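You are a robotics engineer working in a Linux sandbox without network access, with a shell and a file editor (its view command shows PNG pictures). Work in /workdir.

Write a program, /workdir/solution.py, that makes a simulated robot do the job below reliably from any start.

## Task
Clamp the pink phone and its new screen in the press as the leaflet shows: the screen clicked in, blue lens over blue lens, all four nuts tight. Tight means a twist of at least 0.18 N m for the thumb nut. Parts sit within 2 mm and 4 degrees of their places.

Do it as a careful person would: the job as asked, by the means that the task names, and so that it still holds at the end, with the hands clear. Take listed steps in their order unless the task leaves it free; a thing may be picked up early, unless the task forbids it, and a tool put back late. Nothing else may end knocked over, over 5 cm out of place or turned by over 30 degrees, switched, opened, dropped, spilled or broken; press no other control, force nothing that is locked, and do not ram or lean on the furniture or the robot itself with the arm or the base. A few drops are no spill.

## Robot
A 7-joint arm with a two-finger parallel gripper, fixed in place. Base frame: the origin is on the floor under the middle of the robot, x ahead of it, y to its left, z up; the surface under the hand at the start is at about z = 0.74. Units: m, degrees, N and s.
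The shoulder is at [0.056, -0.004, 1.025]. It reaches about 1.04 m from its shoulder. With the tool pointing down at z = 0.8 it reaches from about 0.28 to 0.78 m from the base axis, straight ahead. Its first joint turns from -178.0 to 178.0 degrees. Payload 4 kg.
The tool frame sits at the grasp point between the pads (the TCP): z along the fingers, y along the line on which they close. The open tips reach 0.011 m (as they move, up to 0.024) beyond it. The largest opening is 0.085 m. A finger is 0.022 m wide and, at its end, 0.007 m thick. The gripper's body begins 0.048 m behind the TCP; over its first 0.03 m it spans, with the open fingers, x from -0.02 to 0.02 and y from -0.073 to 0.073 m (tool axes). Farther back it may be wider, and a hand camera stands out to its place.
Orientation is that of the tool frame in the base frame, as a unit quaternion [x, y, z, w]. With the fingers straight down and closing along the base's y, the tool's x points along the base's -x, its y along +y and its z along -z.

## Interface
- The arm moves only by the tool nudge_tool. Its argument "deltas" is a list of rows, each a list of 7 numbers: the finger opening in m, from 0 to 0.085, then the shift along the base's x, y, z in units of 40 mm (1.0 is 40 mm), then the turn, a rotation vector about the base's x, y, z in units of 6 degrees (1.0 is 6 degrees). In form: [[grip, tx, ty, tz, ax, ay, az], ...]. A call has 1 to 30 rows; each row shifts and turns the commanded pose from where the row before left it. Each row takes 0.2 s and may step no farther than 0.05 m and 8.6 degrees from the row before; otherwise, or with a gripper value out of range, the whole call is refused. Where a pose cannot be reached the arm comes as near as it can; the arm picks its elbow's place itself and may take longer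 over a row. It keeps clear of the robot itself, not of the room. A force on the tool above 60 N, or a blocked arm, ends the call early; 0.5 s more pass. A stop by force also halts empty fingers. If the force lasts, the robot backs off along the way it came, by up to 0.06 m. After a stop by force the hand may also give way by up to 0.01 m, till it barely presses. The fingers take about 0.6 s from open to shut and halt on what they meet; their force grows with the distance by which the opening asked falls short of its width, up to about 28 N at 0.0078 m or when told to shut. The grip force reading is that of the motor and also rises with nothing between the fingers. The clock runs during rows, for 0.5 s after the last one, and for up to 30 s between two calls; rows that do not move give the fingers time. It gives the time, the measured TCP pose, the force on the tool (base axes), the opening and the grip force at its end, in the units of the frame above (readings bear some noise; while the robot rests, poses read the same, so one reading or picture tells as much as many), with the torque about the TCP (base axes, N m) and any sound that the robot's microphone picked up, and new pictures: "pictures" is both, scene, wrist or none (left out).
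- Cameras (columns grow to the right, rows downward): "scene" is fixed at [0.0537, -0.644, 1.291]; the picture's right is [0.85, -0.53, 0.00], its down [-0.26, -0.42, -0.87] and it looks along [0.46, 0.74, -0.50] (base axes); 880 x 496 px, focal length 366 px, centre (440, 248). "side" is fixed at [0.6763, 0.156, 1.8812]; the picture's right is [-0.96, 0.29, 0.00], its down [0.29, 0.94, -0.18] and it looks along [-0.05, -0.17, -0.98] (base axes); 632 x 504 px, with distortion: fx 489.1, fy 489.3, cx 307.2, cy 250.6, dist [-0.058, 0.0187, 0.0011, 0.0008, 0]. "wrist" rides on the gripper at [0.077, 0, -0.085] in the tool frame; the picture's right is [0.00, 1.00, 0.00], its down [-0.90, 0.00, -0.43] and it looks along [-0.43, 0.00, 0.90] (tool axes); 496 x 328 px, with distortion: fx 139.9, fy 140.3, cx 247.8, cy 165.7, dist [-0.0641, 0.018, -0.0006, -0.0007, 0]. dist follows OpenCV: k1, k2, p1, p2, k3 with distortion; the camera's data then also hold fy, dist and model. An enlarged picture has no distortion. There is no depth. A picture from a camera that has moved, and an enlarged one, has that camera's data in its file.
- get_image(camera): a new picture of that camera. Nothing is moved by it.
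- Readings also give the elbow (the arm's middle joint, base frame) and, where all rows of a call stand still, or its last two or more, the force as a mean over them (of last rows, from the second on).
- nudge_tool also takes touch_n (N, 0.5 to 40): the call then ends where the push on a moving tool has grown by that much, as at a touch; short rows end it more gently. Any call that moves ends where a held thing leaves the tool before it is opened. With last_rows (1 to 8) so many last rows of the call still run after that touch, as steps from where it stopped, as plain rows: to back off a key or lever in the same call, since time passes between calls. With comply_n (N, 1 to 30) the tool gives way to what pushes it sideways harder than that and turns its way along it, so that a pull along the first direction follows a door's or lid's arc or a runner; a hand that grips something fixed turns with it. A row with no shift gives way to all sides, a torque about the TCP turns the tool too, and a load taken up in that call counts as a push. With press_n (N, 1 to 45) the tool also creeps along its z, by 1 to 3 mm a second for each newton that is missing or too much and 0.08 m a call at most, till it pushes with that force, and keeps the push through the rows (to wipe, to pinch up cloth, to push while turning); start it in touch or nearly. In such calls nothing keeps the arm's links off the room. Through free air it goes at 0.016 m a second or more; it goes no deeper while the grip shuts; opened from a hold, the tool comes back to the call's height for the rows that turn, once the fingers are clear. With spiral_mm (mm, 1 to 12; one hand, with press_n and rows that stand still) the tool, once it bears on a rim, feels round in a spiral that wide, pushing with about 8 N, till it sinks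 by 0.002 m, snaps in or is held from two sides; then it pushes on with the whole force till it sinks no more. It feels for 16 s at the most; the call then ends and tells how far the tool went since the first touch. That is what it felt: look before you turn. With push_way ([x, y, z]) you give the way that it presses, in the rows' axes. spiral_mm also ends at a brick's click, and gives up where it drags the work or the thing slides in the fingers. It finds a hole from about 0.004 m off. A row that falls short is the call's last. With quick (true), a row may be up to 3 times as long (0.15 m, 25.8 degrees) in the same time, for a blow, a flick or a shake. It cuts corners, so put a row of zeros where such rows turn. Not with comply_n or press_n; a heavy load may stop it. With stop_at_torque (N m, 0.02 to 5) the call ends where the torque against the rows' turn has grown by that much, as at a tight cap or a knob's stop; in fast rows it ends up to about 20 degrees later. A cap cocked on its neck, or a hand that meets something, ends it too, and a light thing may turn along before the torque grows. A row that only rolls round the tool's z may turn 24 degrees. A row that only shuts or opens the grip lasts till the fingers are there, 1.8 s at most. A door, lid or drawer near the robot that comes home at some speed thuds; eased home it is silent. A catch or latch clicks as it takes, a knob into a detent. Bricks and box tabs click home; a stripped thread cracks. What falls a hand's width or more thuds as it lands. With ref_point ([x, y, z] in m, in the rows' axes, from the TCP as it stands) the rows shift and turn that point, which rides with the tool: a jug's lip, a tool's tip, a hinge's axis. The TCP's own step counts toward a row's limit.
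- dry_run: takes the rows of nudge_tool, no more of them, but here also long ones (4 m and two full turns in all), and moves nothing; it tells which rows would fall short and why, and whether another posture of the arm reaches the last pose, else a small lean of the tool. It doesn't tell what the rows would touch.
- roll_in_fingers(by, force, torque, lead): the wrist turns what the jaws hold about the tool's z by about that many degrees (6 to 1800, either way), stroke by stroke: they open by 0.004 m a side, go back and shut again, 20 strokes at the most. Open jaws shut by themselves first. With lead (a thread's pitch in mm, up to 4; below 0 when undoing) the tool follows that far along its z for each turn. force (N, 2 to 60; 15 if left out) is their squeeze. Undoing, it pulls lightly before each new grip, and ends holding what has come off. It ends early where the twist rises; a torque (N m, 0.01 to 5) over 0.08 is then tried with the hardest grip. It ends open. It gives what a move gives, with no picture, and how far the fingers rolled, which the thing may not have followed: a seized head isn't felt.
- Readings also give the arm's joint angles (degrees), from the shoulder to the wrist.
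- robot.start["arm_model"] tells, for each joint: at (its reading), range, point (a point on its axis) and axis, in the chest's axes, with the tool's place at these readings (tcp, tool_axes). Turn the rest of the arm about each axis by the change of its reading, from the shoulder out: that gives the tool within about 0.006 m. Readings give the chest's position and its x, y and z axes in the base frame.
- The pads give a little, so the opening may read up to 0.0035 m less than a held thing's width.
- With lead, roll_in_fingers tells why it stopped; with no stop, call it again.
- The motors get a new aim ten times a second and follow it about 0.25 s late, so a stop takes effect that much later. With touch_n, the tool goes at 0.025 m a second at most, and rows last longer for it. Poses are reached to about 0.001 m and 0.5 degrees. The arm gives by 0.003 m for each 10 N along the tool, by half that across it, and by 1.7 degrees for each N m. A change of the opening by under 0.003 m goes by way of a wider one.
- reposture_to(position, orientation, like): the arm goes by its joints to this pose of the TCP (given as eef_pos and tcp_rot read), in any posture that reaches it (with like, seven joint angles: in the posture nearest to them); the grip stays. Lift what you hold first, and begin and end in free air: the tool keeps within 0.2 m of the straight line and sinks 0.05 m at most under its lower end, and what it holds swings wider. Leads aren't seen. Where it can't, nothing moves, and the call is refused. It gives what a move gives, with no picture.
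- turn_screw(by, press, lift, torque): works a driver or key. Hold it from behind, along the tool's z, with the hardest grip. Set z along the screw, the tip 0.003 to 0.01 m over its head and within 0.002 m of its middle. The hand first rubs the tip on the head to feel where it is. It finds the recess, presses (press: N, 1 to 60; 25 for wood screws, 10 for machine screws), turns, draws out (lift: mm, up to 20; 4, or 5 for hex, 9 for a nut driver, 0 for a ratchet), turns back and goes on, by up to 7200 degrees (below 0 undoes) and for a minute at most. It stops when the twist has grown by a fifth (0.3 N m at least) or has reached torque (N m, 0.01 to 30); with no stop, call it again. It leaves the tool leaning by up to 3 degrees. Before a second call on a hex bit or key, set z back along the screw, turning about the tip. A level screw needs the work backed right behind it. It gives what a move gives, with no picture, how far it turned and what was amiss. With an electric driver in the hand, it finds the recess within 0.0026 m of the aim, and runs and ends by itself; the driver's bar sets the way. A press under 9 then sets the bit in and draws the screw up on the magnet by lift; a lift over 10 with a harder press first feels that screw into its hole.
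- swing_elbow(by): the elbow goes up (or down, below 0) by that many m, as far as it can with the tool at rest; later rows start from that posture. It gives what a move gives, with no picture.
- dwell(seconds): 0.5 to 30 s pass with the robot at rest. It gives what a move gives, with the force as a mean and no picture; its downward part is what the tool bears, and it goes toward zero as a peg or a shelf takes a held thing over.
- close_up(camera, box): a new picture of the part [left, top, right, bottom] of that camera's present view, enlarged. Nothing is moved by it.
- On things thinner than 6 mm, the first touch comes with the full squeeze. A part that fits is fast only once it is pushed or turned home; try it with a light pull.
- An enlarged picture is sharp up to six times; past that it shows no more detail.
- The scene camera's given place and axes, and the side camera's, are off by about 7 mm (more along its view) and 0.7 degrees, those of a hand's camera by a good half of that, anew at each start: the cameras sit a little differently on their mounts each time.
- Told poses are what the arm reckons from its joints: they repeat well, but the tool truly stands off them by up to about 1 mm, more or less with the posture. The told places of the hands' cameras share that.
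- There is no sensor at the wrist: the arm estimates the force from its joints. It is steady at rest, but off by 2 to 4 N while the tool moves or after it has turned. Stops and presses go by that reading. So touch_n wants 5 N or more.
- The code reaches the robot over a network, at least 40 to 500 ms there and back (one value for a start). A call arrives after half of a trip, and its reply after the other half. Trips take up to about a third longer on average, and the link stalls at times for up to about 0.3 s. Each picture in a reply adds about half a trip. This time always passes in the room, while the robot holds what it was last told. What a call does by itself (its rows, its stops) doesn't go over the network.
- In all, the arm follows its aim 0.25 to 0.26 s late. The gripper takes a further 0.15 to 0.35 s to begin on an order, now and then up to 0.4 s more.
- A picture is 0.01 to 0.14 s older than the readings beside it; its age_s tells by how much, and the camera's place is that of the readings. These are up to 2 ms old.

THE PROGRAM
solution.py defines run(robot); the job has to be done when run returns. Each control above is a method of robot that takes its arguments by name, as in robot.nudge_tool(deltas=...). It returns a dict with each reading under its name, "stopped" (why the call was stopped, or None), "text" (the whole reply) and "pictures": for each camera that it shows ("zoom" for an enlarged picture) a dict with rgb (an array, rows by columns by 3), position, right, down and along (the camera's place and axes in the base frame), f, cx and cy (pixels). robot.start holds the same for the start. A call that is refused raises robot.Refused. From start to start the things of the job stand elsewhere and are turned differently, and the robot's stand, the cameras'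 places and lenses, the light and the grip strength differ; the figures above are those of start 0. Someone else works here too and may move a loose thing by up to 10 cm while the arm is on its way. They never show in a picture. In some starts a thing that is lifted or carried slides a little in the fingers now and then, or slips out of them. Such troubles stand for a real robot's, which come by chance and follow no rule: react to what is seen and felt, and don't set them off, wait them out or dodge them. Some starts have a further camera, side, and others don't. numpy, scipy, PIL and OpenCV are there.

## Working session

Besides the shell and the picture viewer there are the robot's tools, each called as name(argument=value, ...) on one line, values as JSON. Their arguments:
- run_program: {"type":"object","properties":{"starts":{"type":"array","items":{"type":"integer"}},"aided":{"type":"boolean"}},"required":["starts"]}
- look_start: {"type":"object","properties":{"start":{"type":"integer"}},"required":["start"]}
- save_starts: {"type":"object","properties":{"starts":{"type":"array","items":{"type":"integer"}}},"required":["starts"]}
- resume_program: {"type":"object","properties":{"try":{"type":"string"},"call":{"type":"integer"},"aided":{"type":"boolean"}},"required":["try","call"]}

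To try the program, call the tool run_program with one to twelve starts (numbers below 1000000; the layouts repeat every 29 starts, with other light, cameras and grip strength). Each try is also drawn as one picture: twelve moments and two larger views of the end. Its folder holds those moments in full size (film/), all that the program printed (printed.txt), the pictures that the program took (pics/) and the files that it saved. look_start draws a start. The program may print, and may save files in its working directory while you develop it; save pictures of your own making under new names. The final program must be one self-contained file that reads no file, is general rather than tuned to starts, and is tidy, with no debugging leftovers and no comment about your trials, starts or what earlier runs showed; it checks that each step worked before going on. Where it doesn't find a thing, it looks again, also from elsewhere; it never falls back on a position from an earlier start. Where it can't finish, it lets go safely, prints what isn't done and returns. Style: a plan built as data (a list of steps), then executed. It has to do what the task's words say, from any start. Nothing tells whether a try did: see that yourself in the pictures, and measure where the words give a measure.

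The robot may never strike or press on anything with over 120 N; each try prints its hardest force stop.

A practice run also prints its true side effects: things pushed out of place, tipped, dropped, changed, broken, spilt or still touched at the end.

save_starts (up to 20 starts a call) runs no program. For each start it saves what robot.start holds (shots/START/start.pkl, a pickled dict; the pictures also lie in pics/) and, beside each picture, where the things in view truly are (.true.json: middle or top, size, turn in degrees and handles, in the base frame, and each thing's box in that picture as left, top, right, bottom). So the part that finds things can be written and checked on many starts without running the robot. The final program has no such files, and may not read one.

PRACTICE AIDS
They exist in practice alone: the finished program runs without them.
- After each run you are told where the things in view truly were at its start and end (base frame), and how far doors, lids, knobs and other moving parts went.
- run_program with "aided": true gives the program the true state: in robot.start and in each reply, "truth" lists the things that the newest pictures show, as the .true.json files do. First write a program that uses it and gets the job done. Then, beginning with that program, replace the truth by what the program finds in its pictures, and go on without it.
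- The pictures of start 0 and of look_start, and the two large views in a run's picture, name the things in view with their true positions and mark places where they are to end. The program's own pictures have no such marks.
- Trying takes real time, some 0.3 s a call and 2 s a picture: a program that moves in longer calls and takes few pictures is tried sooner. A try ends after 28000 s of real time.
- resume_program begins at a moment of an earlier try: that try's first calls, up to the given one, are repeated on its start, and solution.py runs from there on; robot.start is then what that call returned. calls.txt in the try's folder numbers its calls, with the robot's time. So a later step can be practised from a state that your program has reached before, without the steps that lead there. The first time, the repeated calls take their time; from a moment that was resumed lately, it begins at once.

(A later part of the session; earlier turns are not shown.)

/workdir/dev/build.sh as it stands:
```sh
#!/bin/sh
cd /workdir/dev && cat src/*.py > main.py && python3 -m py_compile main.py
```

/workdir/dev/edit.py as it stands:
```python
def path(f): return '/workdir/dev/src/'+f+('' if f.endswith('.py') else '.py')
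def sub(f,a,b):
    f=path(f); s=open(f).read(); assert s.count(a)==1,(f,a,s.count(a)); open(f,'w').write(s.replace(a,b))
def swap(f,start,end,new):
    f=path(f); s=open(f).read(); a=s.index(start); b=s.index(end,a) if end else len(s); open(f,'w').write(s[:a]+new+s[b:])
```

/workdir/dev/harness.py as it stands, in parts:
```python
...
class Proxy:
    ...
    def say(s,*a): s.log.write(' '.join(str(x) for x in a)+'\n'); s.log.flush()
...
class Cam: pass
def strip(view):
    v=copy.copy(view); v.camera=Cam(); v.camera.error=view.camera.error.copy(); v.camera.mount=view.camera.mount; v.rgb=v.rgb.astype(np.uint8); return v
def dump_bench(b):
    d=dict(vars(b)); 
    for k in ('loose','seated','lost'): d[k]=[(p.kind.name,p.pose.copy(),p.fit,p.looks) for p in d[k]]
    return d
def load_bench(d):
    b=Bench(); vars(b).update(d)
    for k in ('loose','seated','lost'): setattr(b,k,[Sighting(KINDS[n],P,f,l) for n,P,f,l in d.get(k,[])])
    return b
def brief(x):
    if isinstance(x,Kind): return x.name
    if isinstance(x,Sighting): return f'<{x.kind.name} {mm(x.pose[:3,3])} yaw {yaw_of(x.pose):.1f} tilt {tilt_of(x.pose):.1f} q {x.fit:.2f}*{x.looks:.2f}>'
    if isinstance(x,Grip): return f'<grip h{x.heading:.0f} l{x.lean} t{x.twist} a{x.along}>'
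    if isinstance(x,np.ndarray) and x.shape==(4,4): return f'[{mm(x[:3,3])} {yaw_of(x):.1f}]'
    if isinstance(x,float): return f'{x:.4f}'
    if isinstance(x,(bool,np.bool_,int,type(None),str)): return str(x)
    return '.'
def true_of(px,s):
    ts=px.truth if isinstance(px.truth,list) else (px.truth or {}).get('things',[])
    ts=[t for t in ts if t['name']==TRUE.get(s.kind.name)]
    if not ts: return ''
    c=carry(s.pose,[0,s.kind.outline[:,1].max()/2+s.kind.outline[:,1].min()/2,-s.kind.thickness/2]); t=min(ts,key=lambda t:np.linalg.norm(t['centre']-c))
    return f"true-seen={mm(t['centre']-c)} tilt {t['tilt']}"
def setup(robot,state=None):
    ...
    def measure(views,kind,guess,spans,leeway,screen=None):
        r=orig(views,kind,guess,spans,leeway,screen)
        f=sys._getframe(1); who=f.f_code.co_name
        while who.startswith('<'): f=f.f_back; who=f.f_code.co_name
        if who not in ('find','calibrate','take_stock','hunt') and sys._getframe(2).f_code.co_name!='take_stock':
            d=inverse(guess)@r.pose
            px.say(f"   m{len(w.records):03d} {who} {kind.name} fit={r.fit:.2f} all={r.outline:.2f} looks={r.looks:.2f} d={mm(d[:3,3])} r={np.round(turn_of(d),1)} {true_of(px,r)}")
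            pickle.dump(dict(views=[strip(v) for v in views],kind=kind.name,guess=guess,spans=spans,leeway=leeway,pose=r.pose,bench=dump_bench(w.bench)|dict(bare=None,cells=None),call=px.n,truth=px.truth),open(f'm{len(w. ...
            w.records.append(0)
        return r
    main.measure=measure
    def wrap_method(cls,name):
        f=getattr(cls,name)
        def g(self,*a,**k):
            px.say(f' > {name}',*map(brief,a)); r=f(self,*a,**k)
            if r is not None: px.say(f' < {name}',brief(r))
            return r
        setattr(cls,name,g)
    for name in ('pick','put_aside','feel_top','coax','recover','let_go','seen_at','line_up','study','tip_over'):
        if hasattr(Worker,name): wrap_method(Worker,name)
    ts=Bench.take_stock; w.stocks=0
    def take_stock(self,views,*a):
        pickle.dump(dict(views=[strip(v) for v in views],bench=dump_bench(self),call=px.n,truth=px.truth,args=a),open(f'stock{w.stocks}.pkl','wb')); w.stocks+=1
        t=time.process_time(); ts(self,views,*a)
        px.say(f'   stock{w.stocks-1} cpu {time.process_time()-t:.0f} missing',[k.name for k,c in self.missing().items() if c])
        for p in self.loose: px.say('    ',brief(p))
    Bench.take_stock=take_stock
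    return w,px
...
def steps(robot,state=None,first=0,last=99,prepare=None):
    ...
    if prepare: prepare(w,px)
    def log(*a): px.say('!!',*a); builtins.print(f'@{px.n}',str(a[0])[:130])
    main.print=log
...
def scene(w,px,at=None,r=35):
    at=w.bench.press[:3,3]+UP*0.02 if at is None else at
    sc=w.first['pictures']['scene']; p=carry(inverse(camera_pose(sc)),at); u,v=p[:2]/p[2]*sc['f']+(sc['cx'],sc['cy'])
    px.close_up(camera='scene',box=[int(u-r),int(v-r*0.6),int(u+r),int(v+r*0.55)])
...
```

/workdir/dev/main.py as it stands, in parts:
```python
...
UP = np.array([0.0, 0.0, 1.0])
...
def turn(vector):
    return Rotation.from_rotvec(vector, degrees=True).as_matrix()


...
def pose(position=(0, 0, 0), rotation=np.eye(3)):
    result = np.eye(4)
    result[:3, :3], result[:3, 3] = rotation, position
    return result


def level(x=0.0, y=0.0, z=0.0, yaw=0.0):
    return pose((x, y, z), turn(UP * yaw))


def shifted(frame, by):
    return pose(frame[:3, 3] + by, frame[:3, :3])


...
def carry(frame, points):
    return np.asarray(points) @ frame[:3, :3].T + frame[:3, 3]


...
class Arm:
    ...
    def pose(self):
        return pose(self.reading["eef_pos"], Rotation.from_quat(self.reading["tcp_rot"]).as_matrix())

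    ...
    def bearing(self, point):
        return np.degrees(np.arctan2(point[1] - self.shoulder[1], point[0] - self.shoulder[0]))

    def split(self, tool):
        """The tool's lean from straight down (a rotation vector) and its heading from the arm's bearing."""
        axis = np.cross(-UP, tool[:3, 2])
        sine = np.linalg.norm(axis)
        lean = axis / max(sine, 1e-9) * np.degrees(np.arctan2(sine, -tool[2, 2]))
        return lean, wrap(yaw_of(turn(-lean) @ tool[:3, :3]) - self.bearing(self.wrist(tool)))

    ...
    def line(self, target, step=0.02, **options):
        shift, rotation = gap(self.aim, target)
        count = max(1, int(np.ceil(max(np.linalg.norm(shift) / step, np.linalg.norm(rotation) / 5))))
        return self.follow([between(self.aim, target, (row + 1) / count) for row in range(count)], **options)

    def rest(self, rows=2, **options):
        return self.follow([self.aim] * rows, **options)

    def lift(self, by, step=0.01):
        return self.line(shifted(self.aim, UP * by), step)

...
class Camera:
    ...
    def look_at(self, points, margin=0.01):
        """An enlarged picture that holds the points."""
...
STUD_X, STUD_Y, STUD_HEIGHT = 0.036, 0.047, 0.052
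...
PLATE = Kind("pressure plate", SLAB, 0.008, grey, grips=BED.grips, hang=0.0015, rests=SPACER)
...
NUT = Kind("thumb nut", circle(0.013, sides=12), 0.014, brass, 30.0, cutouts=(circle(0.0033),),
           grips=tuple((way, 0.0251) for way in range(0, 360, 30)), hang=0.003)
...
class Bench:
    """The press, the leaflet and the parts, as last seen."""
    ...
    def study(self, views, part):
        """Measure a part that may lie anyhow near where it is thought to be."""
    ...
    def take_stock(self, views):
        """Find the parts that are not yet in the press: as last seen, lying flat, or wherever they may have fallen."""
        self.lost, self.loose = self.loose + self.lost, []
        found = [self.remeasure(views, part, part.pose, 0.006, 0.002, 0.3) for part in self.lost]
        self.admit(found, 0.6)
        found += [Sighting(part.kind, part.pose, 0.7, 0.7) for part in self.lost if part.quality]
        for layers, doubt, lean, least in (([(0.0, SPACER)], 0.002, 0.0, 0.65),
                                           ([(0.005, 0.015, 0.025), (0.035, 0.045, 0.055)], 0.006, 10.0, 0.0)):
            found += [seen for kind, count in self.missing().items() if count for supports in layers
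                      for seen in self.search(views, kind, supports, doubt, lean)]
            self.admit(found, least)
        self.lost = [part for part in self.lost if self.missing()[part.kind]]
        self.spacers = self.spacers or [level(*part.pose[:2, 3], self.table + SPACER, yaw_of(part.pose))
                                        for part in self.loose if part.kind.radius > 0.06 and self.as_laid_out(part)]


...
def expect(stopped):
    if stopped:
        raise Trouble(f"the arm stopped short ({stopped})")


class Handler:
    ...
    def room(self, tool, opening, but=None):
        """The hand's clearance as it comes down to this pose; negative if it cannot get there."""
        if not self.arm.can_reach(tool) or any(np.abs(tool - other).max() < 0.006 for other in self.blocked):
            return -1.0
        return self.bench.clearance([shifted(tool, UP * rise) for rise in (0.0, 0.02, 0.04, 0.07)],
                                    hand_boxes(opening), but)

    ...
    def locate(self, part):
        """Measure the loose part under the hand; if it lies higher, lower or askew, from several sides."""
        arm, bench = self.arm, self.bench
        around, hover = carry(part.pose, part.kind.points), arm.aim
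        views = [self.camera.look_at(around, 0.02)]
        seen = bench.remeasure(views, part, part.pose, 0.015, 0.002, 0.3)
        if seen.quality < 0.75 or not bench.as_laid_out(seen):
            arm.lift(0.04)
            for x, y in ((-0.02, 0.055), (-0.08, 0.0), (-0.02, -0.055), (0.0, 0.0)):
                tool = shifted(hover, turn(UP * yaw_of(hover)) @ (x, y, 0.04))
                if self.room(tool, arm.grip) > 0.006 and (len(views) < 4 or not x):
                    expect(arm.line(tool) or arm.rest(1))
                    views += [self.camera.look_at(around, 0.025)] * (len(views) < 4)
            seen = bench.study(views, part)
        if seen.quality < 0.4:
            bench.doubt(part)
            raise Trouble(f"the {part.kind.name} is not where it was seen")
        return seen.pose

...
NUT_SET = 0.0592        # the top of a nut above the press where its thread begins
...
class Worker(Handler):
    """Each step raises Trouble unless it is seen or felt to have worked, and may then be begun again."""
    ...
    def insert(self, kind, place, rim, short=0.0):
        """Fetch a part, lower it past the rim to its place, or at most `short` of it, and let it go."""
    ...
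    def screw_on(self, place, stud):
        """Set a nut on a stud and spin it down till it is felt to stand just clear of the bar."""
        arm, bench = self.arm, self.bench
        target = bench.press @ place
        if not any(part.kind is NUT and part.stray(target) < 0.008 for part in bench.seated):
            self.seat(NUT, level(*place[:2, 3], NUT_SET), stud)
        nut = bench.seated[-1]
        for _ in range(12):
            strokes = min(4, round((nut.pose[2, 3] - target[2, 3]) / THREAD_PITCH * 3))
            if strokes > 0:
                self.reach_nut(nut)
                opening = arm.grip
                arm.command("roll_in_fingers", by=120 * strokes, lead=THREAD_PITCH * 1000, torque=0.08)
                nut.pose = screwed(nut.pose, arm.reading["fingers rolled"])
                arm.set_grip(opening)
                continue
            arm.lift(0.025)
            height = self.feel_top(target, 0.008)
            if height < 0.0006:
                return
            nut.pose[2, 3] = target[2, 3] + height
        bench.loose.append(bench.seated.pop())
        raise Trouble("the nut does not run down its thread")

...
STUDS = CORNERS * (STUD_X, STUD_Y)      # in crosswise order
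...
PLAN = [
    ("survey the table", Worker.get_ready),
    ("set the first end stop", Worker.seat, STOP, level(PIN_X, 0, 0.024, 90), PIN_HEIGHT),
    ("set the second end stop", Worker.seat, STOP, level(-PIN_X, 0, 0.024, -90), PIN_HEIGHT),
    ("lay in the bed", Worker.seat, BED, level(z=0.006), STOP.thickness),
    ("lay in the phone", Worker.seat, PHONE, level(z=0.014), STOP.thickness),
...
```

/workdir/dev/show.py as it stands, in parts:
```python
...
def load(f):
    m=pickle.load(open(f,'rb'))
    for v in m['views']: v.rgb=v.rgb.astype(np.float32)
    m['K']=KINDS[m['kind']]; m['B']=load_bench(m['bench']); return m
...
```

```bash
cd /workdir/dev && cat > /tmp/e2.py <<'EOF'
import sys; sys.path.insert(0,'/workdir/dev')
from edit import *
swap('70_work','            arm.lift(0.04)\n            for x, y','            seen = bench.study','''            expect(arm.line(above))
            for aside in ((-0.02, 0.06, 0), (-0.07, 0, 0), (-0.02, -0.06, 0)):
                tool = shifted(above, turn(UP * arm.bearing(above[:3, 3])) @ aside)
                if self.room(tool, arm.grip) > 0.006:
                    expect(arm.line(tool) or arm.rest(1))
                    views.append(self.camera.look_at(around, 0.025))
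            expect(arm.line(above))
''')
sub('70_work','around, hover = carry(part.pose, part.kind.points), arm.aim','around, above = carry(part.pose, part.kind.points), shifted(arm.aim, UP * 0.04)')
sub('75_build','''            if height < 0.0006:
                return
            nut.pose[2, 3] = target[2, 3] + height
''','''            if height < -0.002:
                break
            if height < 0.0006:
                return
            nut.pose[2, 3] = target[2, 3] + height
''')
EOF
python3 /tmp/e2.py && ./build.sh && cat >> harness.py <<'EOF'
def injector(chance=0.45,kinds=None,window=(0.3,9.0),most=2,seed=0):
    """drop held parts at random moments"""
    def prepare(w,px):
        rng=np.random.default_rng(int(abs(px.start['pictures']['scene']['position'][0])*1e6)+seed)
        st=dict(part=None,at=None,count={}); raw=px.r
        class R:
            Refused=raw.Refused
            def __getattr__(s,n): return getattr(raw,n)
            def nudge_tool(s,**k):
                now=px.last['time_s']
                if w.held is None: st['part']=None
                elif st['part'] is not w.held:
                    st['part']=w.held; key=(w.held.kind.name,len(w.bench.seated))
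                    go=(kinds is None or w.held.kind in kinds) and st['count'].get(key,0)<most and rng.random()<chance*(0.5 if st['count'].get(key) else 1)
                    st['at']=now+rng.uniform(*window) if go else None; st['key']=key
                rows=k['deltas']
                if w.held is not None and st['at'] and len(k)==1 and now+0.2*len(rows)+0.7>st['at']:
                    i=int(np.clip((st['at']-now)/0.2,0,min(len(rows),26))); g=rows[0][0]; st['at']=None
                    st['count'][st['key']]=st['count'].get(st['key'],0)+1
                    tail=(rows[i:i+3]+[[0]*7]*4)[:4]; wide=min(0.085,w.width+0.008)
                    raw.nudge_tool(deltas=rows[:i]+[[wide,*r[1:]] for r in tail]); px.n+=1
                    r=dict(raw.nudge_tool(deltas=[[g,0,0,0,0,0,0]]*4)); r['stopped']='stopped in row 1: the held thing left the tool'
                    px.say('   DROP',w.held.kind.name,r['eef_pos']); return r
                return raw.nudge_tool(**k)
        px.r=R()
    return prepare
def no_screwing():
    PLAN[10:]=[(f'set nut {n}',Worker.seat,NUT,level(*s,NUT_SET),STUD_HEIGHT) for n,s in enumerate(STUDS,1)]
EOF
python3 - <<'EOF'
s=open('/workdir/dev/harness.py').read()
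s=s.replace("for k in ('loose','seated','lost'): d[k]=","for k in ('loose','seated','lost','blanks'): d[k]=").replace("for k in ('loose','seated','lost'): setattr","for k in ('loose','seated','lost','blanks'): setattr")
s=s.replace("'line_up','study','tip_over')","'line_up','locate','tip_over')")
s=s.replace("if who not in ('find','calibrate','take_stock','hunt') and sys._getframe(2).f_code.co_name!='take_stock':","callers=[x.name for x in traceback.extract_stack()]\n        if not {'find','calibrate','take_stock','study'}&set(callers):")
s=s.replace("""    ts=Bench.take_stock;""","""    study=Bench.study
    def study_(self,views,part):
        t=time.process_time(); r=study(self,views,part)
        px.say(f"   m{len(w.records):03d} study {len(views)} views cpu {time.process_time()-t:.0f} {brief(r)} {true_of(px,r)}")
        pickle.dump(dict(views=[strip(v) for v in views],kind=part.kind.name,guess=part.pose,pose=r.pose,bench=dump_bench(w.bench)|dict(bare=None,cells=None),call=px.n,truth=px.truth),open(f'm{len(w.records):03d}.pkl','wb')); w.records.append(0)
        return r
    Bench.study=study_
    ts=Bench.take_stock;""")
s=s.replace("for p in self.loose: px.say('    ',brief(p))","for p in self.loose: px.say('    ',brief(p),true_of(px,p))")
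s=s.replace("builtins.print(f'@{px.n}',str(a[0])[:130])","('left the tool' in str(a[0])) or builtins.print(f'@{px.n}',str(a[0])[:90])")
open('/workdir/dev/harness.py','w').write(s)
EOF
cd /workdir; cat > solution.py <<'EOF'
import sys
sys.path.insert(0,'/workdir/dev')
from harness import *
def run(robot):
    no_screwing()
    w,px=steps(robot,prepare=injector(0.5))
    scene(w,px,r=45)
EOF
cd dev; cat t_stock.py | head -40
```

```text
import sys,json,glob,time,pickle
from harness import *
from multiprocessing import Pool
cv2.setNumThreads(1)
def truth(n):
    T={}
    for f in glob.glob(f'/workdir/shots/{n}/pics/*.true.json'):
        for t in json.load(open(f))['things']: T[(t['name'],tuple(t['centre']))]=t
    return [t for t in T.values() if t['name'] in TRUE.values()]
def one(a):
    n,f=a; d=pickle.load(open(f,'rb'))
    for v in d['views']: v.rgb=v.rgb.astype(np.float32)
    b=load_bench(d['bench']); b.seated=[]; t0=time.process_time(); b.take_stock(d['views']); dt=time.process_time()-t0
    T=truth(n); out=[]; worst=np.zeros(2); q=1
    for p in b.loose:
        c=carry(p.pose,[0,p.kind.outline[:,1].max()/2+p.kind.outline[:,1].min()/2,-p.kind.thickness/2])
        t=min((t for t in T if t['name']==TRUE[p.kind.name]),key=lambda t:np.linalg.norm(t['centre']-c)); e=mm(c-t['centre'])
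        ey=wrap(yaw_of(p.pose)-t['yaw'],360 if p.kind.lens else 180) if p.kind not in (NUT,STOP) else 0
        bad=np.hypot(*e[:2])>4.5 or abs(e[2])>3.5 or abs(ey)>3 or p.quality<0.6 or tilt_of(p.pose)>2
        if bad: out.append(f'{p.kind.name} e={e} yaw {ey:.0f} tilt {tilt_of(p.pose):.0f} q={p.fit:.2f}*{p.looks:.2f}')
        else: worst=np.maximum(worst,[np.hypot(*e[:2]),abs(e[2])]); q=min(q,p.quality)
    return f"{n} {f[-6:-4]} {dt:.0f}s miss {[k.name for k,c in b.missing().items() if c]} rest {np.round(worst,1)} q{q:.2f} "+' | '.join(out)
if __name__=='__main__':
    jobs=[(0,'/workdir/runs/019_start0/stock0.pkl')]+[(n,f'/workdir/runs/020_start{n}/stock{k}.pkl') for n in range(1,11) for k in (0,1)]
    if len(sys.argv)>1: jobs=[j for j in jobs if str(j[0]) in sys.argv[1:]]
    with Pool(2) as P:
        for r in P.imap(one,jobs): print(r,flush=True)
```

```bash
cd /workdir/dev; python3 - <<'EOF'
s=open('t_stock.py').read()
a=s.index("    jobs=[(0"); b=s.index("    with Pool")
s=s[:a]+"    jobs=[(int(f.split('start')[1].split('/')[0]),f) for r in sys.argv[1:] for f in sorted(glob.glob(f'/workdir/runs/{r}_start*/stock0.pkl'))]\n"+s[b:]
s=s.replace("b=load_bench(d['bench']); b.seated=[];","b=load_bench({k:v for k,v in d['bench'].items()}); b.seated=[]; b.spacers=b.spacers or [];")
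open('t_stock.py','w').write(s)
EOF
time python3 t_stock.py 022 023 2>&1 | cut -c1-200
```

```text
10 k0 40s miss [] rest [1.6 1. ] q0.62 phone e=[  2.4   0.7 -10.4] yaw 0 tilt 0 q=0.82*1.00
12 k0 42s miss [] rest [1.3 1.2] q0.84 
13 k0 44s miss [] rest [2.7 1.5] q0.78 
14 k0 45s miss [] rest [2.  1.2] q0.70 
2 k0 63s miss [] rest [1.1 1. ] q0.70 pressure plate e=[-1.  -0.3 12.1] yaw -0 tilt 19 q=0.99*1.00
3 k0 47s miss [] rest [1.3 1.2] q0.78 
7 k0 45s miss [] rest [3.7 1.5] q0.65 
8 k0 46s miss [] rest [1.2 1.1] q0.77 
10 k0 43s miss [] rest [1.6 1.1] q0.61 
12 k0 44s miss [] rest [1.2 0.8] q0.86 
14 k0 41s miss [] rest [1.9 1.4] q0.81 
2 k0 55s miss [] rest [1.4 0.8] q0.66 pressure plate e=[-1.3 -0.2 13.8] yaw -0 tilt 20 q=0.96*1.00
3 k0 43s miss [] rest [1.2 1.1] q0.78 
5 k0 39s miss [] rest [1.1 1.3] q0.69 
6 k0 38s miss [] rest [1.8 1.1] q0.73 
7 k0 33s miss [] rest [3.7 1.5] q0.62 
real	5m58.828s
user	11m48.420s
sys	0m0.583s
```

```bash
cd /workdir/dev; python3 - <<'EOF'
from edit import *
sub('60_bench','0.002, 0.0, 0.65)','0.002, 0.0, 0.55)')
EOF
./build.sh; grep -h "stock0 cpu" ../runs/024*/trace.txt; cat > /tmp/t1.py <<'EOF'
import sys; sys.path.insert(0,'/workdir/dev')
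from harness import *
cv2.setNumThreads(1)
d=pickle.load(open('/workdir/runs/023_start2/stock0.pkl','rb'))
for v in d['views']: v.rgb=v.rgb.astype(np.float32)
b=load_bench(d['bench']); s=Bench.search
def search(self,views,kind,*a):
    t=time.process_time(); r=s(self,views,kind,*a); print(kind.name,a,f'{time.process_time()-t:.1f}',[brief(x) for x in sorted(r,key=lambda x:-x.quality)[:3]] if kind is PLATE else ''); return r
Bench.search=search
b.take_stock(d['views'])
EOF
python3 /tmp/t1.py
```

```text
   stock0 cpu 26 missing []
   stock0 cpu 25 missing []
   stock0 cpu 25 missing []
end stop ((0.0, 0.011), 0.002, 0.0) 6.4 
silicone bed ((0.0, 0.011), 0.002, 0.0) 0.8 
phone ((0.0, 0.011), 0.002, 0.0) 5.5 
screen ((0.0, 0.011), 0.002, 0.0) 4.8 
pressing pad ((0.0, 0.011), 0.002, 0.0) 2.7 
pressure plate ((0.0, 0.011), 0.002, 0.0) 3.1 ['<pressure plate [635.1 -95.1 758. ] yaw 85.1 tilt 0.0 q 0.55*1.00>', '<pressure plate [ 634.9 -106.4  748. ] yaw 84.9 tilt 0.0 q 0.36*0.98>', '<pressure plate [ 634.9 -106.3  748. ] yaw 84.9 tilt 0.0 q 0.36*0.97>']
cross bar ((0.0, 0.011), 0.002, 0.0) 4.3 
thumb nut ((0.0, 0.011), 0.002, 0.0) 5.0 
```

run_program(starts=[29,30,31,32,33,34,35,36,37,38,39,40], aided=true)

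```text
start 29: the program ran to its end; ended at 1465 s after 1040 calls; force stops 0; side effects: none; picture: runs/025_start29/film.png
truly, at the start (base frame, m): end stop middle [0.837, -0.378, 0.752], turned -176.0 degrees; end stop middle [0.651, 0.386, 0.752], turned 97.0 degrees; silicone bed middle [0.478, 0.146, 0.754], turned -74.0 degrees; pink phone body middle [0.563, 0.17, 0.755], turned -74.0 degrees; pressing pad middle [0.539, -0.3, 0.754], turned -88.0 degrees; pressure plate middle [0.627, -0.297, 0.755], turned -88.0 degrees; cross bar middle [0.693, -0.295, 0.756], turned -88.0 degrees; cross bar middle [0.741, -0.293, 0.756], turned -88.0 degrees; white phone screen middle [0.647, 0.195, 0.752], turned -74.0 degrees; thumb nut middle [0.748, 0.015, 0.747], turned 57.0 degrees; thumb nut middle [0.451, -0.18, 0.747], turned -130.0 degrees; thumb nut middle [0.76, 0.089, 0.747], turned 87.0 degrees; thumb nut middle [0.732, -0.159, 0.747], turned -105.0 degrees; phone parts board middle [0.563, 0.17, 0.745], turned -74.0 degrees
truly, at the end (base frame, m): end stop middle [0.64, 0.042, 0.766], turned 90.0 degrees; end stop middle [0.64, -0.102, 0.766], turned -90.0 degrees; silicone bed middle [0.64, -0.031, 0.757], turned 90.0 degrees; pink phone body middle [0.641, -0.03, 0.764], turned -90.0 degrees; pressing pad middle [0.64, -0.031, 0.772], turned -90.0 degrees; pressure plate middle [0.64, -0.031, 0.78], turned -90.0 degrees; cross bar middle [0.64, -0.066, 0.789], turned 0.0 degrees; cross bar middle [0.639, 0.006, 0.789], turned 0.0 degrees; white phone screen middle [0.641, -0.03, 0.768], turned -90.0 degrees; thumb nut middle [0.593, 0.006, 0.806], turned -28.0 degrees; thumb nut middle [0.687, -0.066, 0.806], turned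 -113.0 degrees; thumb nut middle [0.686, 0.006, 0.801], turned -112.0 degrees; thumb nut middle [0.593, -0.066, 0.806], turned -117.0 degrees; screen press leaflet middle [0.892, -0.03, 0.873], turned -91.0 degrees; phone parts board middle [0.563, 0.17, 0.745], turned -74.0 degrees; press parts board middle [0.627, -0.297, 0.745], turned -88.0 degrees
truly, parts that move: light switch rocker turns from -7 (shut) to 7 (open) degrees: 7 at the start, 7 to 7 on the way, 7 at the end
@248 lay in the bed: the silicone bed is not where it was seen
@952 set nut 4: the spot for the thumb nut is not as it was seen
DONE
real 1740s cpu 184s

start 30: the program ran to its end; ended at 2086 s after 1451 calls; force stops 0; side effects: none; picture: runs/025_start30/film.png
truly, at the start (base frame, m): end stop middle [0.815, -0.103, 0.752], turned 171.0 degrees; end stop middle [0.634, 0.558, 0.752], turned -48.0 degrees; silicone bed middle [0.551, 0.394, 0.754], turned -90.0 degrees; pink phone body middle [0.639, 0.393, 0.755], turned -90.0 degrees; pressing pad middle [0.542, -0.065, 0.754], turned -90.0 degrees; pressure plate middle [0.63, -0.065, 0.755], turned -90.0 degrees; cross bar middle [0.696, -0.065, 0.756], turned -90.0 degrees; cross bar middle [0.744, -0.065, 0.756], turned -90.0 degrees; white phone screen middle [0.727, 0.393, 0.752], turned -90.0 degrees; thumb nut middle [0.549, 0.16, 0.747], turned 134.0 degrees; thumb nut middle [0.351, 0.104, 0.747], turned 108.0 degrees; thumb nut middle [0.523, 0.078, 0.747], turned 38.0 degrees; thumb nut middle [0.513, 0.25, 0.747], turned 32.0 degrees; press parts board middle [0.63, -0.065, 0.745], turned -90.0 degrees
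truly, at the end (base frame, m): end stop middle [0.64, 0.098, 0.766], turned -90.0 degrees; end stop middle [0.64, 0.242, 0.766], turned 91.0 degrees; silicone bed middle [0.641, 0.17, 0.757], turned -90.0 degrees; pink phone body middle [0.641, 0.17, 0.764], turned -90.0 degrees; pressing pad middle [0.641, 0.17, 0.772], turned 90.0 degrees; pressure plate middle [0.641, 0.17, 0.78], turned 90.0 degrees; cross bar middle [0.639, 0.134, 0.789], turned 0.0 degrees; cross bar middle [0.641, 0.206, 0.789], turned 0.0 degrees; white phone screen middle [0.641, 0.17, 0.768], turned -90.0 degrees; thumb nut middle [0.593, 0.134, 0.801], turned 111.0 degrees; thumb nut middle [0.687, 0.134, 0.806], turned 67.0 degrees; thumb nut middle [0.593, 0.206, 0.806], turned 52.0 degrees; thumb nut middle [0.687, 0.206, 0.806], turned 13.0 degrees; screen press leaflet middle [0.889, 0.17, 0.873], turned -90.0 degrees; phone parts board middle [0.639, 0.393, 0.745], turned -90.0 degrees; press parts board middle [0.63, -0.065, 0.745], turned -90.0 degrees
@58 set the first end stop: the spot for the end stop is not as it was seen
@168 set the second end stop: no end stop is to be seen
@473 click in the screen: the screen is not in the fingers
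@689 lay on the plate: the pressure plate is not in the fingers
@788 lay on the plate: the pressure plate is not in the fingers
@1178 set nut 3: the thumb nut is not where it was seen
@1244 set nut 3: the thumb nut does not sit in its place
DONE
real 2435s cpu 304s

start 31: the program ran to its end; ended at 1360 s after 754 calls; force stops 0; side effects: none; picture: runs/025_start31/film.png
truly, at the start (base frame, m): end stop middle [0.386, -0.019, 0.752], turned 19.0 degrees; end stop middle [0.767, 0.48, 0.752], turned 119.0 degrees; silicone bed middle [0.475, 0.423, 0.754], turned -90.0 degrees; pink phone body middle [0.563, 0.423, 0.755], turned -90.0 degrees; pressing pad middle [0.548, -0.088, 0.754], turned -95.0 degrees; pressure plate middle [0.636, -0.095, 0.755], turned -95.0 degrees; cross bar middle [0.701, -0.101, 0.756], turned -95.0 degrees; cross bar middle [0.749, -0.105, 0.756], turned -95.0 degrees; white phone screen middle [0.651, 0.422, 0.752], turned -90.0 degrees; thumb nut middle [0.555, 0.206, 0.747], turned 125.0 degrees; thumb nut middle [0.405, 0.128, 0.747], turned 162.0 degrees; thumb nut middle [0.753, 0.141, 0.747], turned -50.0 degrees; thumb nut middle [0.461, 0.21, 0.747], turned 96.0 degrees; press parts board middle [0.636, -0.095, 0.745], turned -95.0 degrees
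truly, at the end (base frame, m): end stop middle [0.641, 0.099, 0.766], turned -91.0 degrees; end stop middle [0.64, 0.242, 0.766], turned 90.0 degrees; silicone bed middle [0.641, 0.17, 0.757], turned -90.0 degrees; pink phone body middle [0.641, 0.17, 0.764], turned -90.0 degrees; pressing pad middle [0.641, 0.171, 0.772], turned 90.0 degrees; pressure plate middle [0.641, 0.171, 0.78], turned 90.0 degrees; cross bar middle [0.641, 0.134, 0.789], turned 0.0 degrees; cross bar middle [0.64, 0.207, 0.789], turned 0.0 degrees; white phone screen middle [0.641, 0.17, 0.768], turned -90.0 degrees; thumb nut middle [0.593, 0.134, 0.806], turned -71.0 degrees; thumb nut middle [0.593, 0.206, 0.806], turned 165.0 degrees; thumb nut middle [0.687, 0.206, 0.806], turned -176.0 degrees; thumb nut middle [0.687, 0.134, 0.806], turned 68.0 degrees; screen press leaflet middle [0.889, 0.17, 0.873], turned -90.0 degrees; phone parts board middle [0.563, 0.423, 0.745], turned -90.0 degrees; press parts board middle [0.636, -0.095, 0.745], turned -95.0 degrees
@174 set the second end stop: the spot for the end stop is not as it was seen
DONE
real 1457s cpu 131s

start 32: the program ran to its end; ended at 984 s after 651 calls; force stops 0; side effects: none; picture: runs/025_start32/film.png
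truly, at the start (base frame, m): end stop middle [0.54, -0.467, 0.752], turned -5.0 degrees; end stop middle [0.904, 0.267, 0.752], turned 155.0 degrees; silicone bed middle [0.542, 0.192, 0.754], turned -91.0 degrees; pink phone body middle [0.63, 0.19, 0.755], turned -91.0 degrees; pressing pad middle [0.514, -0.279, 0.754], turned -92.0 degrees; pressure plate middle [0.602, -0.283, 0.755], turned -92.0 degrees; cross bar middle [0.668, -0.285, 0.756], turned -92.0 degrees; cross bar middle [0.716, -0.287, 0.756], turned -92.0 degrees; white phone screen middle [0.718, 0.189, 0.752], turned -91.0 degrees; thumb nut middle [0.461, -0.125, 0.747], turned -109.0 degrees; thumb nut middle [0.727, -0.149, 0.747], turned 108.0 degrees; thumb nut middle [0.446, 0.203, 0.747], turned -177.0 degrees; thumb nut middle [0.523, -0.068, 0.747], turned 131.0 degrees; press parts board middle [0.602, -0.283, 0.745], turned -92.0 degrees
truly, at the end (base frame, m): end stop middle [0.64, -0.102, 0.766], turned -91.0 degrees; end stop middle [0.64, 0.042, 0.766], turned 91.0 degrees; silicone bed middle [0.641, -0.03, 0.757], turned 90.0 degrees; pink phone body middle [0.641, -0.03, 0.764], turned -90.0 degrees; pressing pad middle [0.64, -0.03, 0.773], turned -90.0 degrees; pressure plate middle [0.602, -0.283, 0.755], turned -92.0 degrees; cross bar middle [0.668, -0.285, 0.756], turned -92.0 degrees; cross bar middle [0.716, -0.287, 0.756], turned -92.0 degrees; white phone screen middle [0.641, -0.03, 0.768], turned -90.0 degrees; thumb nut middle [0.461, -0.125, 0.747], turned -109.0 degrees; thumb nut middle [0.727, -0.149, 0.747], turned 108.0 degrees; thumb nut middle [0.446, 0.203, 0.747], turned -177.0 degrees; thumb nut middle [0.523, -0.068, 0.747], turned 131.0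 degrees; press parts board middle [0.602, -0.283, 0.745], turned -92.0 degrees; screen press leaflet middle [0.887, -0.049, 0.873], turned -90.0 degrees
truly, parts that move: light switch rocker turns from -7 (shut) to 7 (open) degrees: 7 at the start, 7 to 7 on the way, 7 at the end
@505 lay on the plate: the pressure plate cannot be reached
@527 lay on the plate: the pressure plate cannot be reached
@568 lay on the plate: the fingers met something on their way to the pressure plate
@590 lay on the plate: the pressure plate cannot be reached
@612 lay on the plate: the pressure plate cannot be reached
@650 lay on the plate: the pressure plate cannot be reached
FAILED at 7
real 1201s cpu 169s

start 33: the program ran to its end; ended at 989 s after 568 calls; force stops 0; side effects: press stop1 is still touched; picture: runs/025_start33/film.png
truly, at the start (base frame, m): end stop middle [0.752, -0.162, 0.752], turned -140.0 degrees; end stop middle [0.707, 0.62, 0.752], turned -86.0 degrees; silicone bed middle [0.538, 0.486, 0.754], turned -104.0 degrees; pink phone body middle [0.623, 0.466, 0.755], turned -104.0 degrees; pressing pad middle [0.541, -0.015, 0.754], turned -87.0 degrees; pressure plate middle [0.629, -0.011, 0.755], turned -87.0 degrees; cross bar middle [0.695, -0.008, 0.756], turned -87.0 degrees; cross bar middle [0.743, -0.006, 0.756], turned -87.0 degrees; white phone screen middle [0.709, 0.445, 0.752], turned -104.0 degrees; thumb nut middle [0.753, 0.241, 0.747], turned -94.0 degrees; thumb nut middle [0.525, 0.238, 0.747], turned -78.0 degrees; thumb nut middle [0.458, 0.148, 0.747], turned -91.0 degrees; thumb nut middle [0.545, -0.157, 0.747], turned 136.0 degrees; press parts board middle [0.629, -0.011, 0.745], turned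 -87.0 degrees
truly, at the end (base frame, m): end stop middle [0.64, 0.148, 0.766], turned -90.0 degrees; end stop middle [0.468, 0.486, 0.76], turned -29.0 degrees; silicone bed middle [0.538, 0.486, 0.754], turned -104.0 degrees; pink phone body middle [0.623, 0.466, 0.755], turned -104.0 degrees; pressing pad middle [0.541, -0.015, 0.754], turned -87.0 degrees; pressure plate middle [0.629, -0.011, 0.755], turned -87.0 degrees; cross bar middle [0.695, -0.008, 0.756], turned -87.0 degrees; cross bar middle [0.743, -0.006, 0.756], turned -87.0 degrees; white phone screen middle [0.709, 0.445, 0.752], turned -104.0 degrees; thumb nut middle [0.753, 0.241, 0.747], turned -94.0 degrees; thumb nut middle [0.525, 0.238, 0.747], turned -78.0 degrees; thumb nut middle [0.458, 0.148, 0.747], turned -91.0 degrees; thumb nut middle [0.545, -0.157, 0.747], turned 136.0 degrees; phone parts board middle [0.623, 0.466, 0.745], turned -104.0 degrees
@325 set the second end stop: the end stop is not in the fingers
@364 set the second end stop: the end stop is not where it was seen
@386 set the second end stop: no end stop is to be seen
@492 set the second end stop: the end stop is not in the fingers
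@567 set the second end stop: the end stop is not in the fingers
FAILED at 2
real 1223s cpu 255s

start 34: the program ran to its end; ended at 490 s after 199 calls; force stops 0; side effects: none; picture: runs/025_start34/film.png
truly, at the start (base frame, m): end stop middle [0.684, -0.318, 0.752], turned -7.0 degrees; end stop middle [0.863, 0.437, 0.752], turned 143.0 degrees; silicone bed middle [0.529, 0.365, 0.754], turned -86.0 degrees; pink phone body middle [0.617, 0.371, 0.755], turned -86.0 degrees; pressing pad middle [0.499, -0.146, 0.754], turned -78.0 degrees; pressure plate middle [0.585, -0.127, 0.755], turned -78.0 degrees; cross bar middle [0.65, -0.113, 0.756], turned -78.0 degrees; cross bar middle [0.697, -0.103, 0.756], turned -78.0 degrees; white phone screen middle [0.704, 0.377, 0.752], turned -86.0 degrees; thumb nut middle [0.435, 0.026, 0.747], turned -86.0 degrees; thumb nut middle [0.457, 0.129, 0.747], turned 80.0 degrees; thumb nut middle [0.412, 0.139, 0.747], turned 3.0 degrees; thumb nut middle [0.746, 0.182, 0.747], turned -15.0 degrees; press parts board middle [0.585, -0.127, 0.745], turned -78.0 degrees
truly, at the end (base frame, m): end stop middle [0.644, 0.057, 0.766], turned -113.0 degrees; end stop middle [0.863, 0.437, 0.752], turned 143.0 degrees; silicone bed middle [0.529, 0.365, 0.754], turned -86.0 degrees; pink phone body middle [0.617, 0.371, 0.755], turned -86.0 degrees; pressing pad middle [0.499, -0.146, 0.754], turned -78.0 degrees; pressure plate middle [0.585, -0.127, 0.755], turned -78.0 degrees; cross bar middle [0.65, -0.113, 0.756], turned -78.0 degrees; cross bar middle [0.697, -0.103, 0.756], turned -78.0 degrees; white phone screen middle [0.704, 0.377, 0.752], turned -86.0 degrees; thumb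 nut middle [0.435, 0.026, 0.747], turned -86.0 degrees; thumb nut middle [0.457, 0.129, 0.747], turned 80.0 degrees; thumb nut middle [0.412, 0.139, 0.747], turned 3.0 degrees; thumb nut middle [0.746, 0.182, 0.747], turned -15.0 degrees; phone parts board middle [0.617, 0.371, 0.745], turned -86.0 degrees
@78 set the first end stop: the end stop cannot be reached
@116 set the first end stop: the end stop is not where it was seen
@154 set the first end stop: the end stop is not where it was seen
@176 set the first end stop: the end stop cannot be reached
@198 set the first end stop: the end stop cannot be reached
FAILED at 1
real 698s cpu 158s

start 35: the program ran to its end; ended at 658 s after 410 calls; force stops 2, the hardest at 67 N; side effects: press stop1 is still touched; picture: runs/025_start35/film.png
truly, at the start (base frame, m): end stop middle [0.328, -0.077, 0.752], turned 8.0 degrees; end stop middle [0.723, 0.557, 0.752], turned -43.0 degrees; silicone bed middle [0.46, 0.34, 0.754], turned -104.0 degrees; pink phone body middle [0.545, 0.319, 0.755], turned -104.0 degrees; pressing pad middle [0.541, -0.186, 0.754], turned -96.0 degrees; pressure plate middle [0.629, -0.194, 0.755], turned -96.0 degrees; cross bar middle [0.695, -0.201, 0.756], turned -96.0 degrees; cross bar middle [0.742, -0.205, 0.756], turned -96.0 degrees; white phone screen middle [0.631, 0.298, 0.752], turned -104.0 degrees; thumb nut middle [0.532, 0.009, 0.747], turned -13.0 degrees; thumb nut middle [0.535, 0.063, 0.747], turned 139.0 degrees; thumb nut middle [0.413, 0.138, 0.747], turned -103.0 degrees; thumb nut middle [0.429, -0.132, 0.747], turned -156.0 degrees; press parts board middle [0.629, -0.194, 0.745], turned -96.0 degrees
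truly, at the end (base frame, m): end stop middle [0.666, 0.026, 0.772], turned -116.0 degrees; end stop middle [0.638, -0.003, 0.788], turned -90.0 degrees; silicone bed middle [0.46, 0.34, 0.754], turned -104.0 degrees; pink phone body middle [0.545, 0.319, 0.755], turned -104.0 degrees; pressing pad middle [0.541, -0.186, 0.754], turned -96.0 degrees; pressure plate middle [0.629, -0.194, 0.755], turned -96.0 degrees; cross bar middle [0.695, -0.201, 0.756], turned -96.0 degrees; cross bar middle [0.742, -0.205, 0.756], turned -96.0 degrees; white phone screen middle [0.631, 0.298, 0.752], turned -104.0 degrees; thumb nut middle [0.532, 0.009, 0.747], turned -13.0 degrees; thumb nut middle [0.535, 0.063, 0.747], turned 139.0 degrees; thumb nut middle [0.413, 0.138, 0.747], turned -103.0 degrees; thumb nut middle [0.429, -0.132, 0.747], turned -156.0 degrees; press parts board middle [0.629, -0.194, 0.745], turned -96.0 degrees; screen press leaflet middle [0.833, 0.163, 0.873], turned -87.0 degrees; phone parts board middle [0.545, 0.319, 0.745], turned -104.0 degrees
truly, parts that move: light switch rocker turns from -7 (shut) to 7 (open) degrees: 7 at the start, 7 to 7 on the way, 7 at the end
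@92 set the first end stop: the end stop is not where it was seen
@214 set the first end stop: the end stop has slid too far in the fingers
@338 set the first end stop: the end stop has slid too far in the fingers
@409 set the first end stop: the end stop does not lie in the fingers as expected
FAILED at 1
real 867s cpu 124s

start 36: the program ran to its end; ended at 512 s after 327 calls; force stops 0; side effects: none; picture: runs/025_start36/film.png
truly, at the start (base frame, m): end stop middle [0.782, -0.198, 0.752], turned 178.0 degrees; end stop middle [0.713, 0.57, 0.752], turned 2.0 degrees; silicone bed middle [0.497, 0.405, 0.754], turned -93.0 degrees; pink phone body middle [0.585, 0.4, 0.755], turned -93.0 degrees; pressing pad middle [0.484, -0.085, 0.754], turned -91.0 degrees; pressure plate middle [0.572, -0.087, 0.755], turned -91.0 degrees; cross bar middle [0.638, -0.088, 0.756], turned -91.0 degrees; cross bar middle [0.686, -0.089, 0.756], turned -91.0 degrees; white phone screen middle [0.673, 0.396, 0.752], turned -93.0 degrees; thumb nut middle [0.396, 0.085, 0.747], turned -74.0 degrees; thumb nut middle [0.519, 0.169, 0.747], turned -49.0 degrees; thumb nut middle [0.743, 0.25, 0.747], turned -103.0 degrees; thumb nut middle [0.716, 0.039, 0.747], turned -142.0 degrees; press parts board middle [0.572, -0.087, 0.745], turned -91.0 degrees
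truly, at the end (base frame, m): end stop middle [0.64, 0.098, 0.766], turned -90.0 degrees; end stop middle [0.497, 0.404, 0.769], turned 43.0 degrees; silicone bed middle [0.497, 0.405, 0.754], turned -93.0 degrees; pink phone body middle [0.585, 0.4, 0.755], turned -93.0 degrees; pressing pad middle [0.484, -0.085, 0.754], turned -91.0 degrees; pressure plate middle [0.572, -0.087, 0.755], turned -91.0 degrees; cross bar middle [0.638, -0.088, 0.756], turned -91.0 degrees; cross bar middle [0.686, -0.089, 0.756], turned -91.0 degrees; white phone screen middle [0.672, 0.396, 0.752], turned -93.0 degrees; thumb nut middle [0.396, 0.085, 0.747], turned -74.0 degrees; thumb nut middle [0.519, 0.169, 0.747], turned -49.0 degrees; thumb nut middle [0.743, 0.25, 0.747], turned -103.0 degrees; thumb nut middle [0.716, 0.039, 0.747], turned -142.0 degrees; phone parts board middle [0.585, 0.4, 0.745], turned -93.0 degrees
@260 set the second end stop: the end stop cannot be reached
@282 set the second end stop: the end stop cannot be reached
@304 set the second end stop: the end stop cannot be reached
@326 set the second end stop: the end stop cannot be reached
FAILED at 2
real 633s cpu 84s

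start 37: the program ran to its end; ended at 791 s after 491 calls; force stops 0; side effects: press board l is still touched; press screen is still touched; picture: runs/025_start37/film.png
truly, at the start (base frame, m): end stop middle [0.703, -0.26, 0.752], turned -44.0 degrees; end stop middle [0.655, 0.543, 0.752], turned -58.0 degrees; silicone bed middle [0.541, 0.382, 0.754], turned -83.0 degrees; pink phone body middle [0.628, 0.392, 0.755], turned -83.0 degrees; pressing pad middle [0.544, -0.063, 0.754], turned -97.0 degrees; pressure plate middle [0.631, -0.074, 0.755], turned -97.0 degrees; cross bar middle [0.697, -0.082, 0.756], turned -97.0 degrees; cross bar middle [0.744, -0.088, 0.756], turned -97.0 degrees; white phone screen middle [0.716, 0.403, 0.752], turned -83.0 degrees; thumb nut middle [0.451, 0.493, 0.747], turned 30.0 degrees; thumb nut middle [0.485, 0.164, 0.747], turned -34.0 degrees; thumb nut middle [0.417, 0.368, 0.747], turned 167.0 degrees; thumb nut middle [0.456, 0.047, 0.747], turned 106.0 degrees; phone parts board middle [0.628, 0.392, 0.745], turned -83.0 degrees
truly, at the end (base frame, m): end stop middle [0.64, 0.099, 0.766], turned -90.0 degrees; end stop middle [0.639, 0.242, 0.766], turned 90.0 degrees; silicone bed middle [0.639, 0.17, 0.757], turned -90.0 degrees; pink phone body middle [0.64, 0.171, 0.764], turned -90.0 degrees; pressing pad middle [0.544, -0.063, 0.754], turned -97.0 degrees; pressure plate middle [0.631, -0.074, 0.755], turned -97.0 degrees; cross bar middle [0.697, -0.082, 0.756], turned -97.0 degrees; cross bar middle [0.744, -0.088, 0.756], turned -97.0 degrees; white phone screen middle [0.534, 0.382, 0.752], turned 94.0 degrees; thumb nut middle [0.451, 0.493, 0.747], turned 30.0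 degrees; thumb nut middle [0.485, 0.164, 0.747], turned -34.0 degrees; thumb nut middle [0.417, 0.368, 0.747], turned 167.0 degrees; thumb nut middle [0.456, 0.047, 0.747], turned 106.0 degrees; phone parts board middle [0.606, 0.374, 0.745], turned -80.0 degrees; screen press leaflet middle [0.889, 0.17, 0.873], turned -90.0 degrees
@287 click in the screen: the screen is not in the fingers
@328 click in the screen: the screen is not in the fingers
@377 click in the screen: the screen is not in the fingers
@415 click in the screen: the screen is not in the fingers
@452 click in the screen: the screen is not in the fingers
@490 click in the screen: the screen is not in the fingers
FAILED at 5
real 1060s cpu 189s

start 38: the program ran to its end; ended at 1656 s after 1035 calls; force stops 0; side effects: none; picture: runs/025_start38/film.png
truly, at the start (base frame, m): end stop middle [0.635, -0.358, 0.752], turned 65.0 degrees; end stop middle [0.754, 0.398, 0.752], turned 177.0 degrees; silicone bed middle [0.485, 0.32, 0.754], turned -91.0 degrees; pink phone body middle [0.573, 0.319, 0.755], turned -91.0 degrees; pressing pad middle [0.526, -0.215, 0.754], turned -82.0 degrees; pressure plate middle [0.614, -0.203, 0.755], turned -82.0 degrees; cross bar middle [0.679, -0.194, 0.756], turned -82.0 degrees; cross bar middle [0.727, -0.188, 0.756], turned -82.0 degrees; white phone screen middle [0.661, 0.318, 0.752], turned -91.0 degrees; thumb nut middle [0.439, 0.131, 0.747], turned 77.0 degrees; thumb nut middle [0.526, 0.191, 0.747], turned 31.0 degrees; thumb nut middle [0.499, 0.051, 0.747], turned 53.0 degrees; thumb nut middle [0.728, 0.203, 0.747], turned -131.0 degrees; phone parts board middle [0.573, 0.319, 0.745], turned -91.0 degrees
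truly, at the end (base frame, m): end stop middle [0.641, -0.001, 0.766], turned -91.0 degrees; end stop middle [0.64, 0.142, 0.766], turned 90.0 degrees; silicone bed middle [0.64, 0.071, 0.757], turned -90.0 degrees; pink phone body middle [0.641, 0.071, 0.764], turned -90.0 degrees; pressing pad middle [0.641, 0.07, 0.772], turned 90.0 degrees; pressure plate middle [0.641, 0.071, 0.78], turned 90.0 degrees; cross bar middle [0.639, 0.035, 0.789], turned 0.0 degrees; cross bar middle [0.64, 0.107, 0.789], turned 0.0 degrees; white phone screen middle [0.641, 0.071, 0.768], turned -90.0 degrees; thumb nut middle [0.687, 0.034, 0.806], turned 45.0 degrees; thumb nut middle [0.593, 0.034, 0.806], turned 23.0 degrees; thumb nut middle [0.593, 0.106, 0.806], turned 46.0 degrees; thumb nut middle [0.687, 0.106, 0.806], turned -109.0 degrees; screen press leaflet middle [0.884, -0.003, 0.873], turned -90.0 degrees; phone parts board middle [0.573, 0.319, 0.745], turned -91.0 degrees; press parts board middle [0.614, -0.203, 0.745], turned -82.0 degrees
truly, parts that move: light switch rocker turns from -7 (shut) to 7 (open) degrees: 7 at the start, 7 to 7 on the way, 7 at the end
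@118 set the second end stop: the spot for the end stop is not as it was seen
@148 set the second end stop: no end stop is to be seen
DONE
real 1852s cpu 228s

start 39: the program ran to its end; ended at 1147 s after 691 calls; force stops 0; side effects: none; picture: runs/025_start39/film.png
truly, at the start (base frame, m): end stop middle [0.72, -0.244, 0.752], turned -80.0 degrees; end stop middle [0.747, 0.553, 0.752], turned 11.0 degrees; silicone bed middle [0.531, 0.393, 0.754], turned -88.0 degrees; pink phone body middle [0.619, 0.396, 0.755], turned -88.0 degrees; pressing pad middle [0.549, -0.071, 0.754], turned -91.0 degrees; pressure plate middle [0.637, -0.071, 0.755], turned -91.0 degrees; cross bar middle [0.703, -0.072, 0.756], turned -91.0 degrees; cross bar middle [0.751, -0.072, 0.756], turned -91.0 degrees; white phone screen middle [0.706, 0.399, 0.752], turned -88.0 degrees; thumb nut middle [0.446, 0.245, 0.747], turned -118.0 degrees; thumb nut middle [0.369, 0.333, 0.747], turned 10.0 degrees; thumb nut middle [0.438, -0.023, 0.747], turned 46.0 degrees; thumb nut middle [0.738, 0.055, 0.747], turned -75.0 degrees; press parts board middle [0.637, -0.071, 0.745], turned -91.0 degrees
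truly, at the end (base frame, m): end stop middle [0.64, 0.099, 0.766], turned -90.0 degrees; end stop middle [0.64, 0.242, 0.766], turned 90.0 degrees; silicone bed middle [0.64, 0.17, 0.757], turned -90.0 degrees; pink phone body middle [0.641, 0.17, 0.764], turned -90.0 degrees; pressing pad middle [0.64, 0.171, 0.772], turned 90.0 degrees; pressure plate middle [0.64, 0.171, 0.78], turned 90.0 degrees; cross bar middle [0.642, 0.198, 0.793], turned 0.0 degrees; cross bar middle [0.751, -0.072, 0.756], turned -91.0 degrees; white phone screen middle [0.641, 0.17, 0.768], turned -90.0 degrees; thumb nut middle [0.446, 0.245, 0.747], turned -118.0 degrees; thumb nut middle [0.369, 0.333, 0.747], turned 10.0 degrees; thumb nut middle [0.438, -0.023, 0.747], turned 46.0 degrees; thumb nut middle [0.738, 0.055, 0.747], turned -75.0 degrees; press parts board middle [0.637, -0.071, 0.745], turned -91.0 degrees; screen press leaflet middle [0.887, 0.149, 0.873], turned -90.0 degrees
@468 set the first bar: the cross bar is not in the fingers
@507 set the first bar: the cross bar is not where it was seen
@613 set the first bar: the cross bar is not in the fingers
@652 set the first bar: the cross bar is not where it was seen
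@690 set the first bar: the cross bar is not where it was seen
FAILED at 8
real 1381s cpu 204s

start 40: the program ran to its end; ended at 1277 s after 820 calls; force stops 0; side effects: none; picture: runs/025_start40/film.png
truly, at the start (base frame, m): end stop middle [0.575, -0.316, 0.752], turned -150.0 degrees; end stop middle [0.708, 0.539, 0.752], turned -88.0 degrees; silicone bed middle [0.542, 0.355, 0.754], turned -90.0 degrees; pink phone body middle [0.63, 0.355, 0.755], turned -90.0 degrees; pressing pad middle [0.537, -0.111, 0.754], turned -94.0 degrees; pressure plate middle [0.625, -0.117, 0.755], turned -94.0 degrees; cross bar middle [0.691, -0.121, 0.756], turned -94.0 degrees; cross bar middle [0.739, -0.124, 0.756], turned -94.0 degrees; white phone screen middle [0.718, 0.355, 0.752], turned -90.0 degrees; thumb nut middle [0.463, 0.125, 0.747], turned -145.0 degrees; thumb nut middle [0.518, 0.063, 0.747], turned 49.0 degrees; thumb nut middle [0.387, 0.396, 0.747], turned -160.0 degrees; thumb nut middle [0.459, 0.306, 0.747], turned 84.0 degrees; press parts board middle [0.625, -0.117, 0.745], turned -94.0 degrees
truly, at the end (base frame, m): end stop middle [0.641, 0.049, 0.766], turned -91.0 degrees; end stop middle [0.64, 0.192, 0.766], turned 90.0 degrees; silicone bed middle [0.64, 0.12, 0.757], turned -90.0 degrees; pink phone body middle [0.641, 0.12, 0.764], turned -90.0 degrees; pressing pad middle [0.641, 0.121, 0.772], turned 90.0 degrees; pressure plate middle [0.641, 0.12, 0.78], turned 90.0 degrees; cross bar middle [0.641, 0.085, 0.789], turned 0.0 degrees; cross bar middle [0.641, 0.156, 0.789], turned 1.0 degrees; white phone screen middle [0.641, 0.12, 0.768], turned -90.0 degrees; thumb nut middle [0.687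, 0.084, 0.806], turned -157.0 degrees; thumb nut middle [0.593, 0.156, 0.806], turned 75.0 degrees; thumb nut middle [0.687, 0.156, 0.806], turned 139.0 degrees; thumb nut middle [0.593, 0.084, 0.801], turned -44.0 degrees; screen press leaflet middle [0.885, 0.13, 0.873], turned -90.0 degrees; phone parts board middle [0.63, 0.355, 0.745], turned -90.0 degrees; press parts board middle [0.625, -0.117, 0.745], turned -94.0 degrees
@227 lay in the phone: the phone is not in the fingers
@477 lay on the plate: the pressure plate is not where it was seen
@685 set nut 3: the thumb nut is not where it was seen
DONE
real 1482s cpu 210s
```

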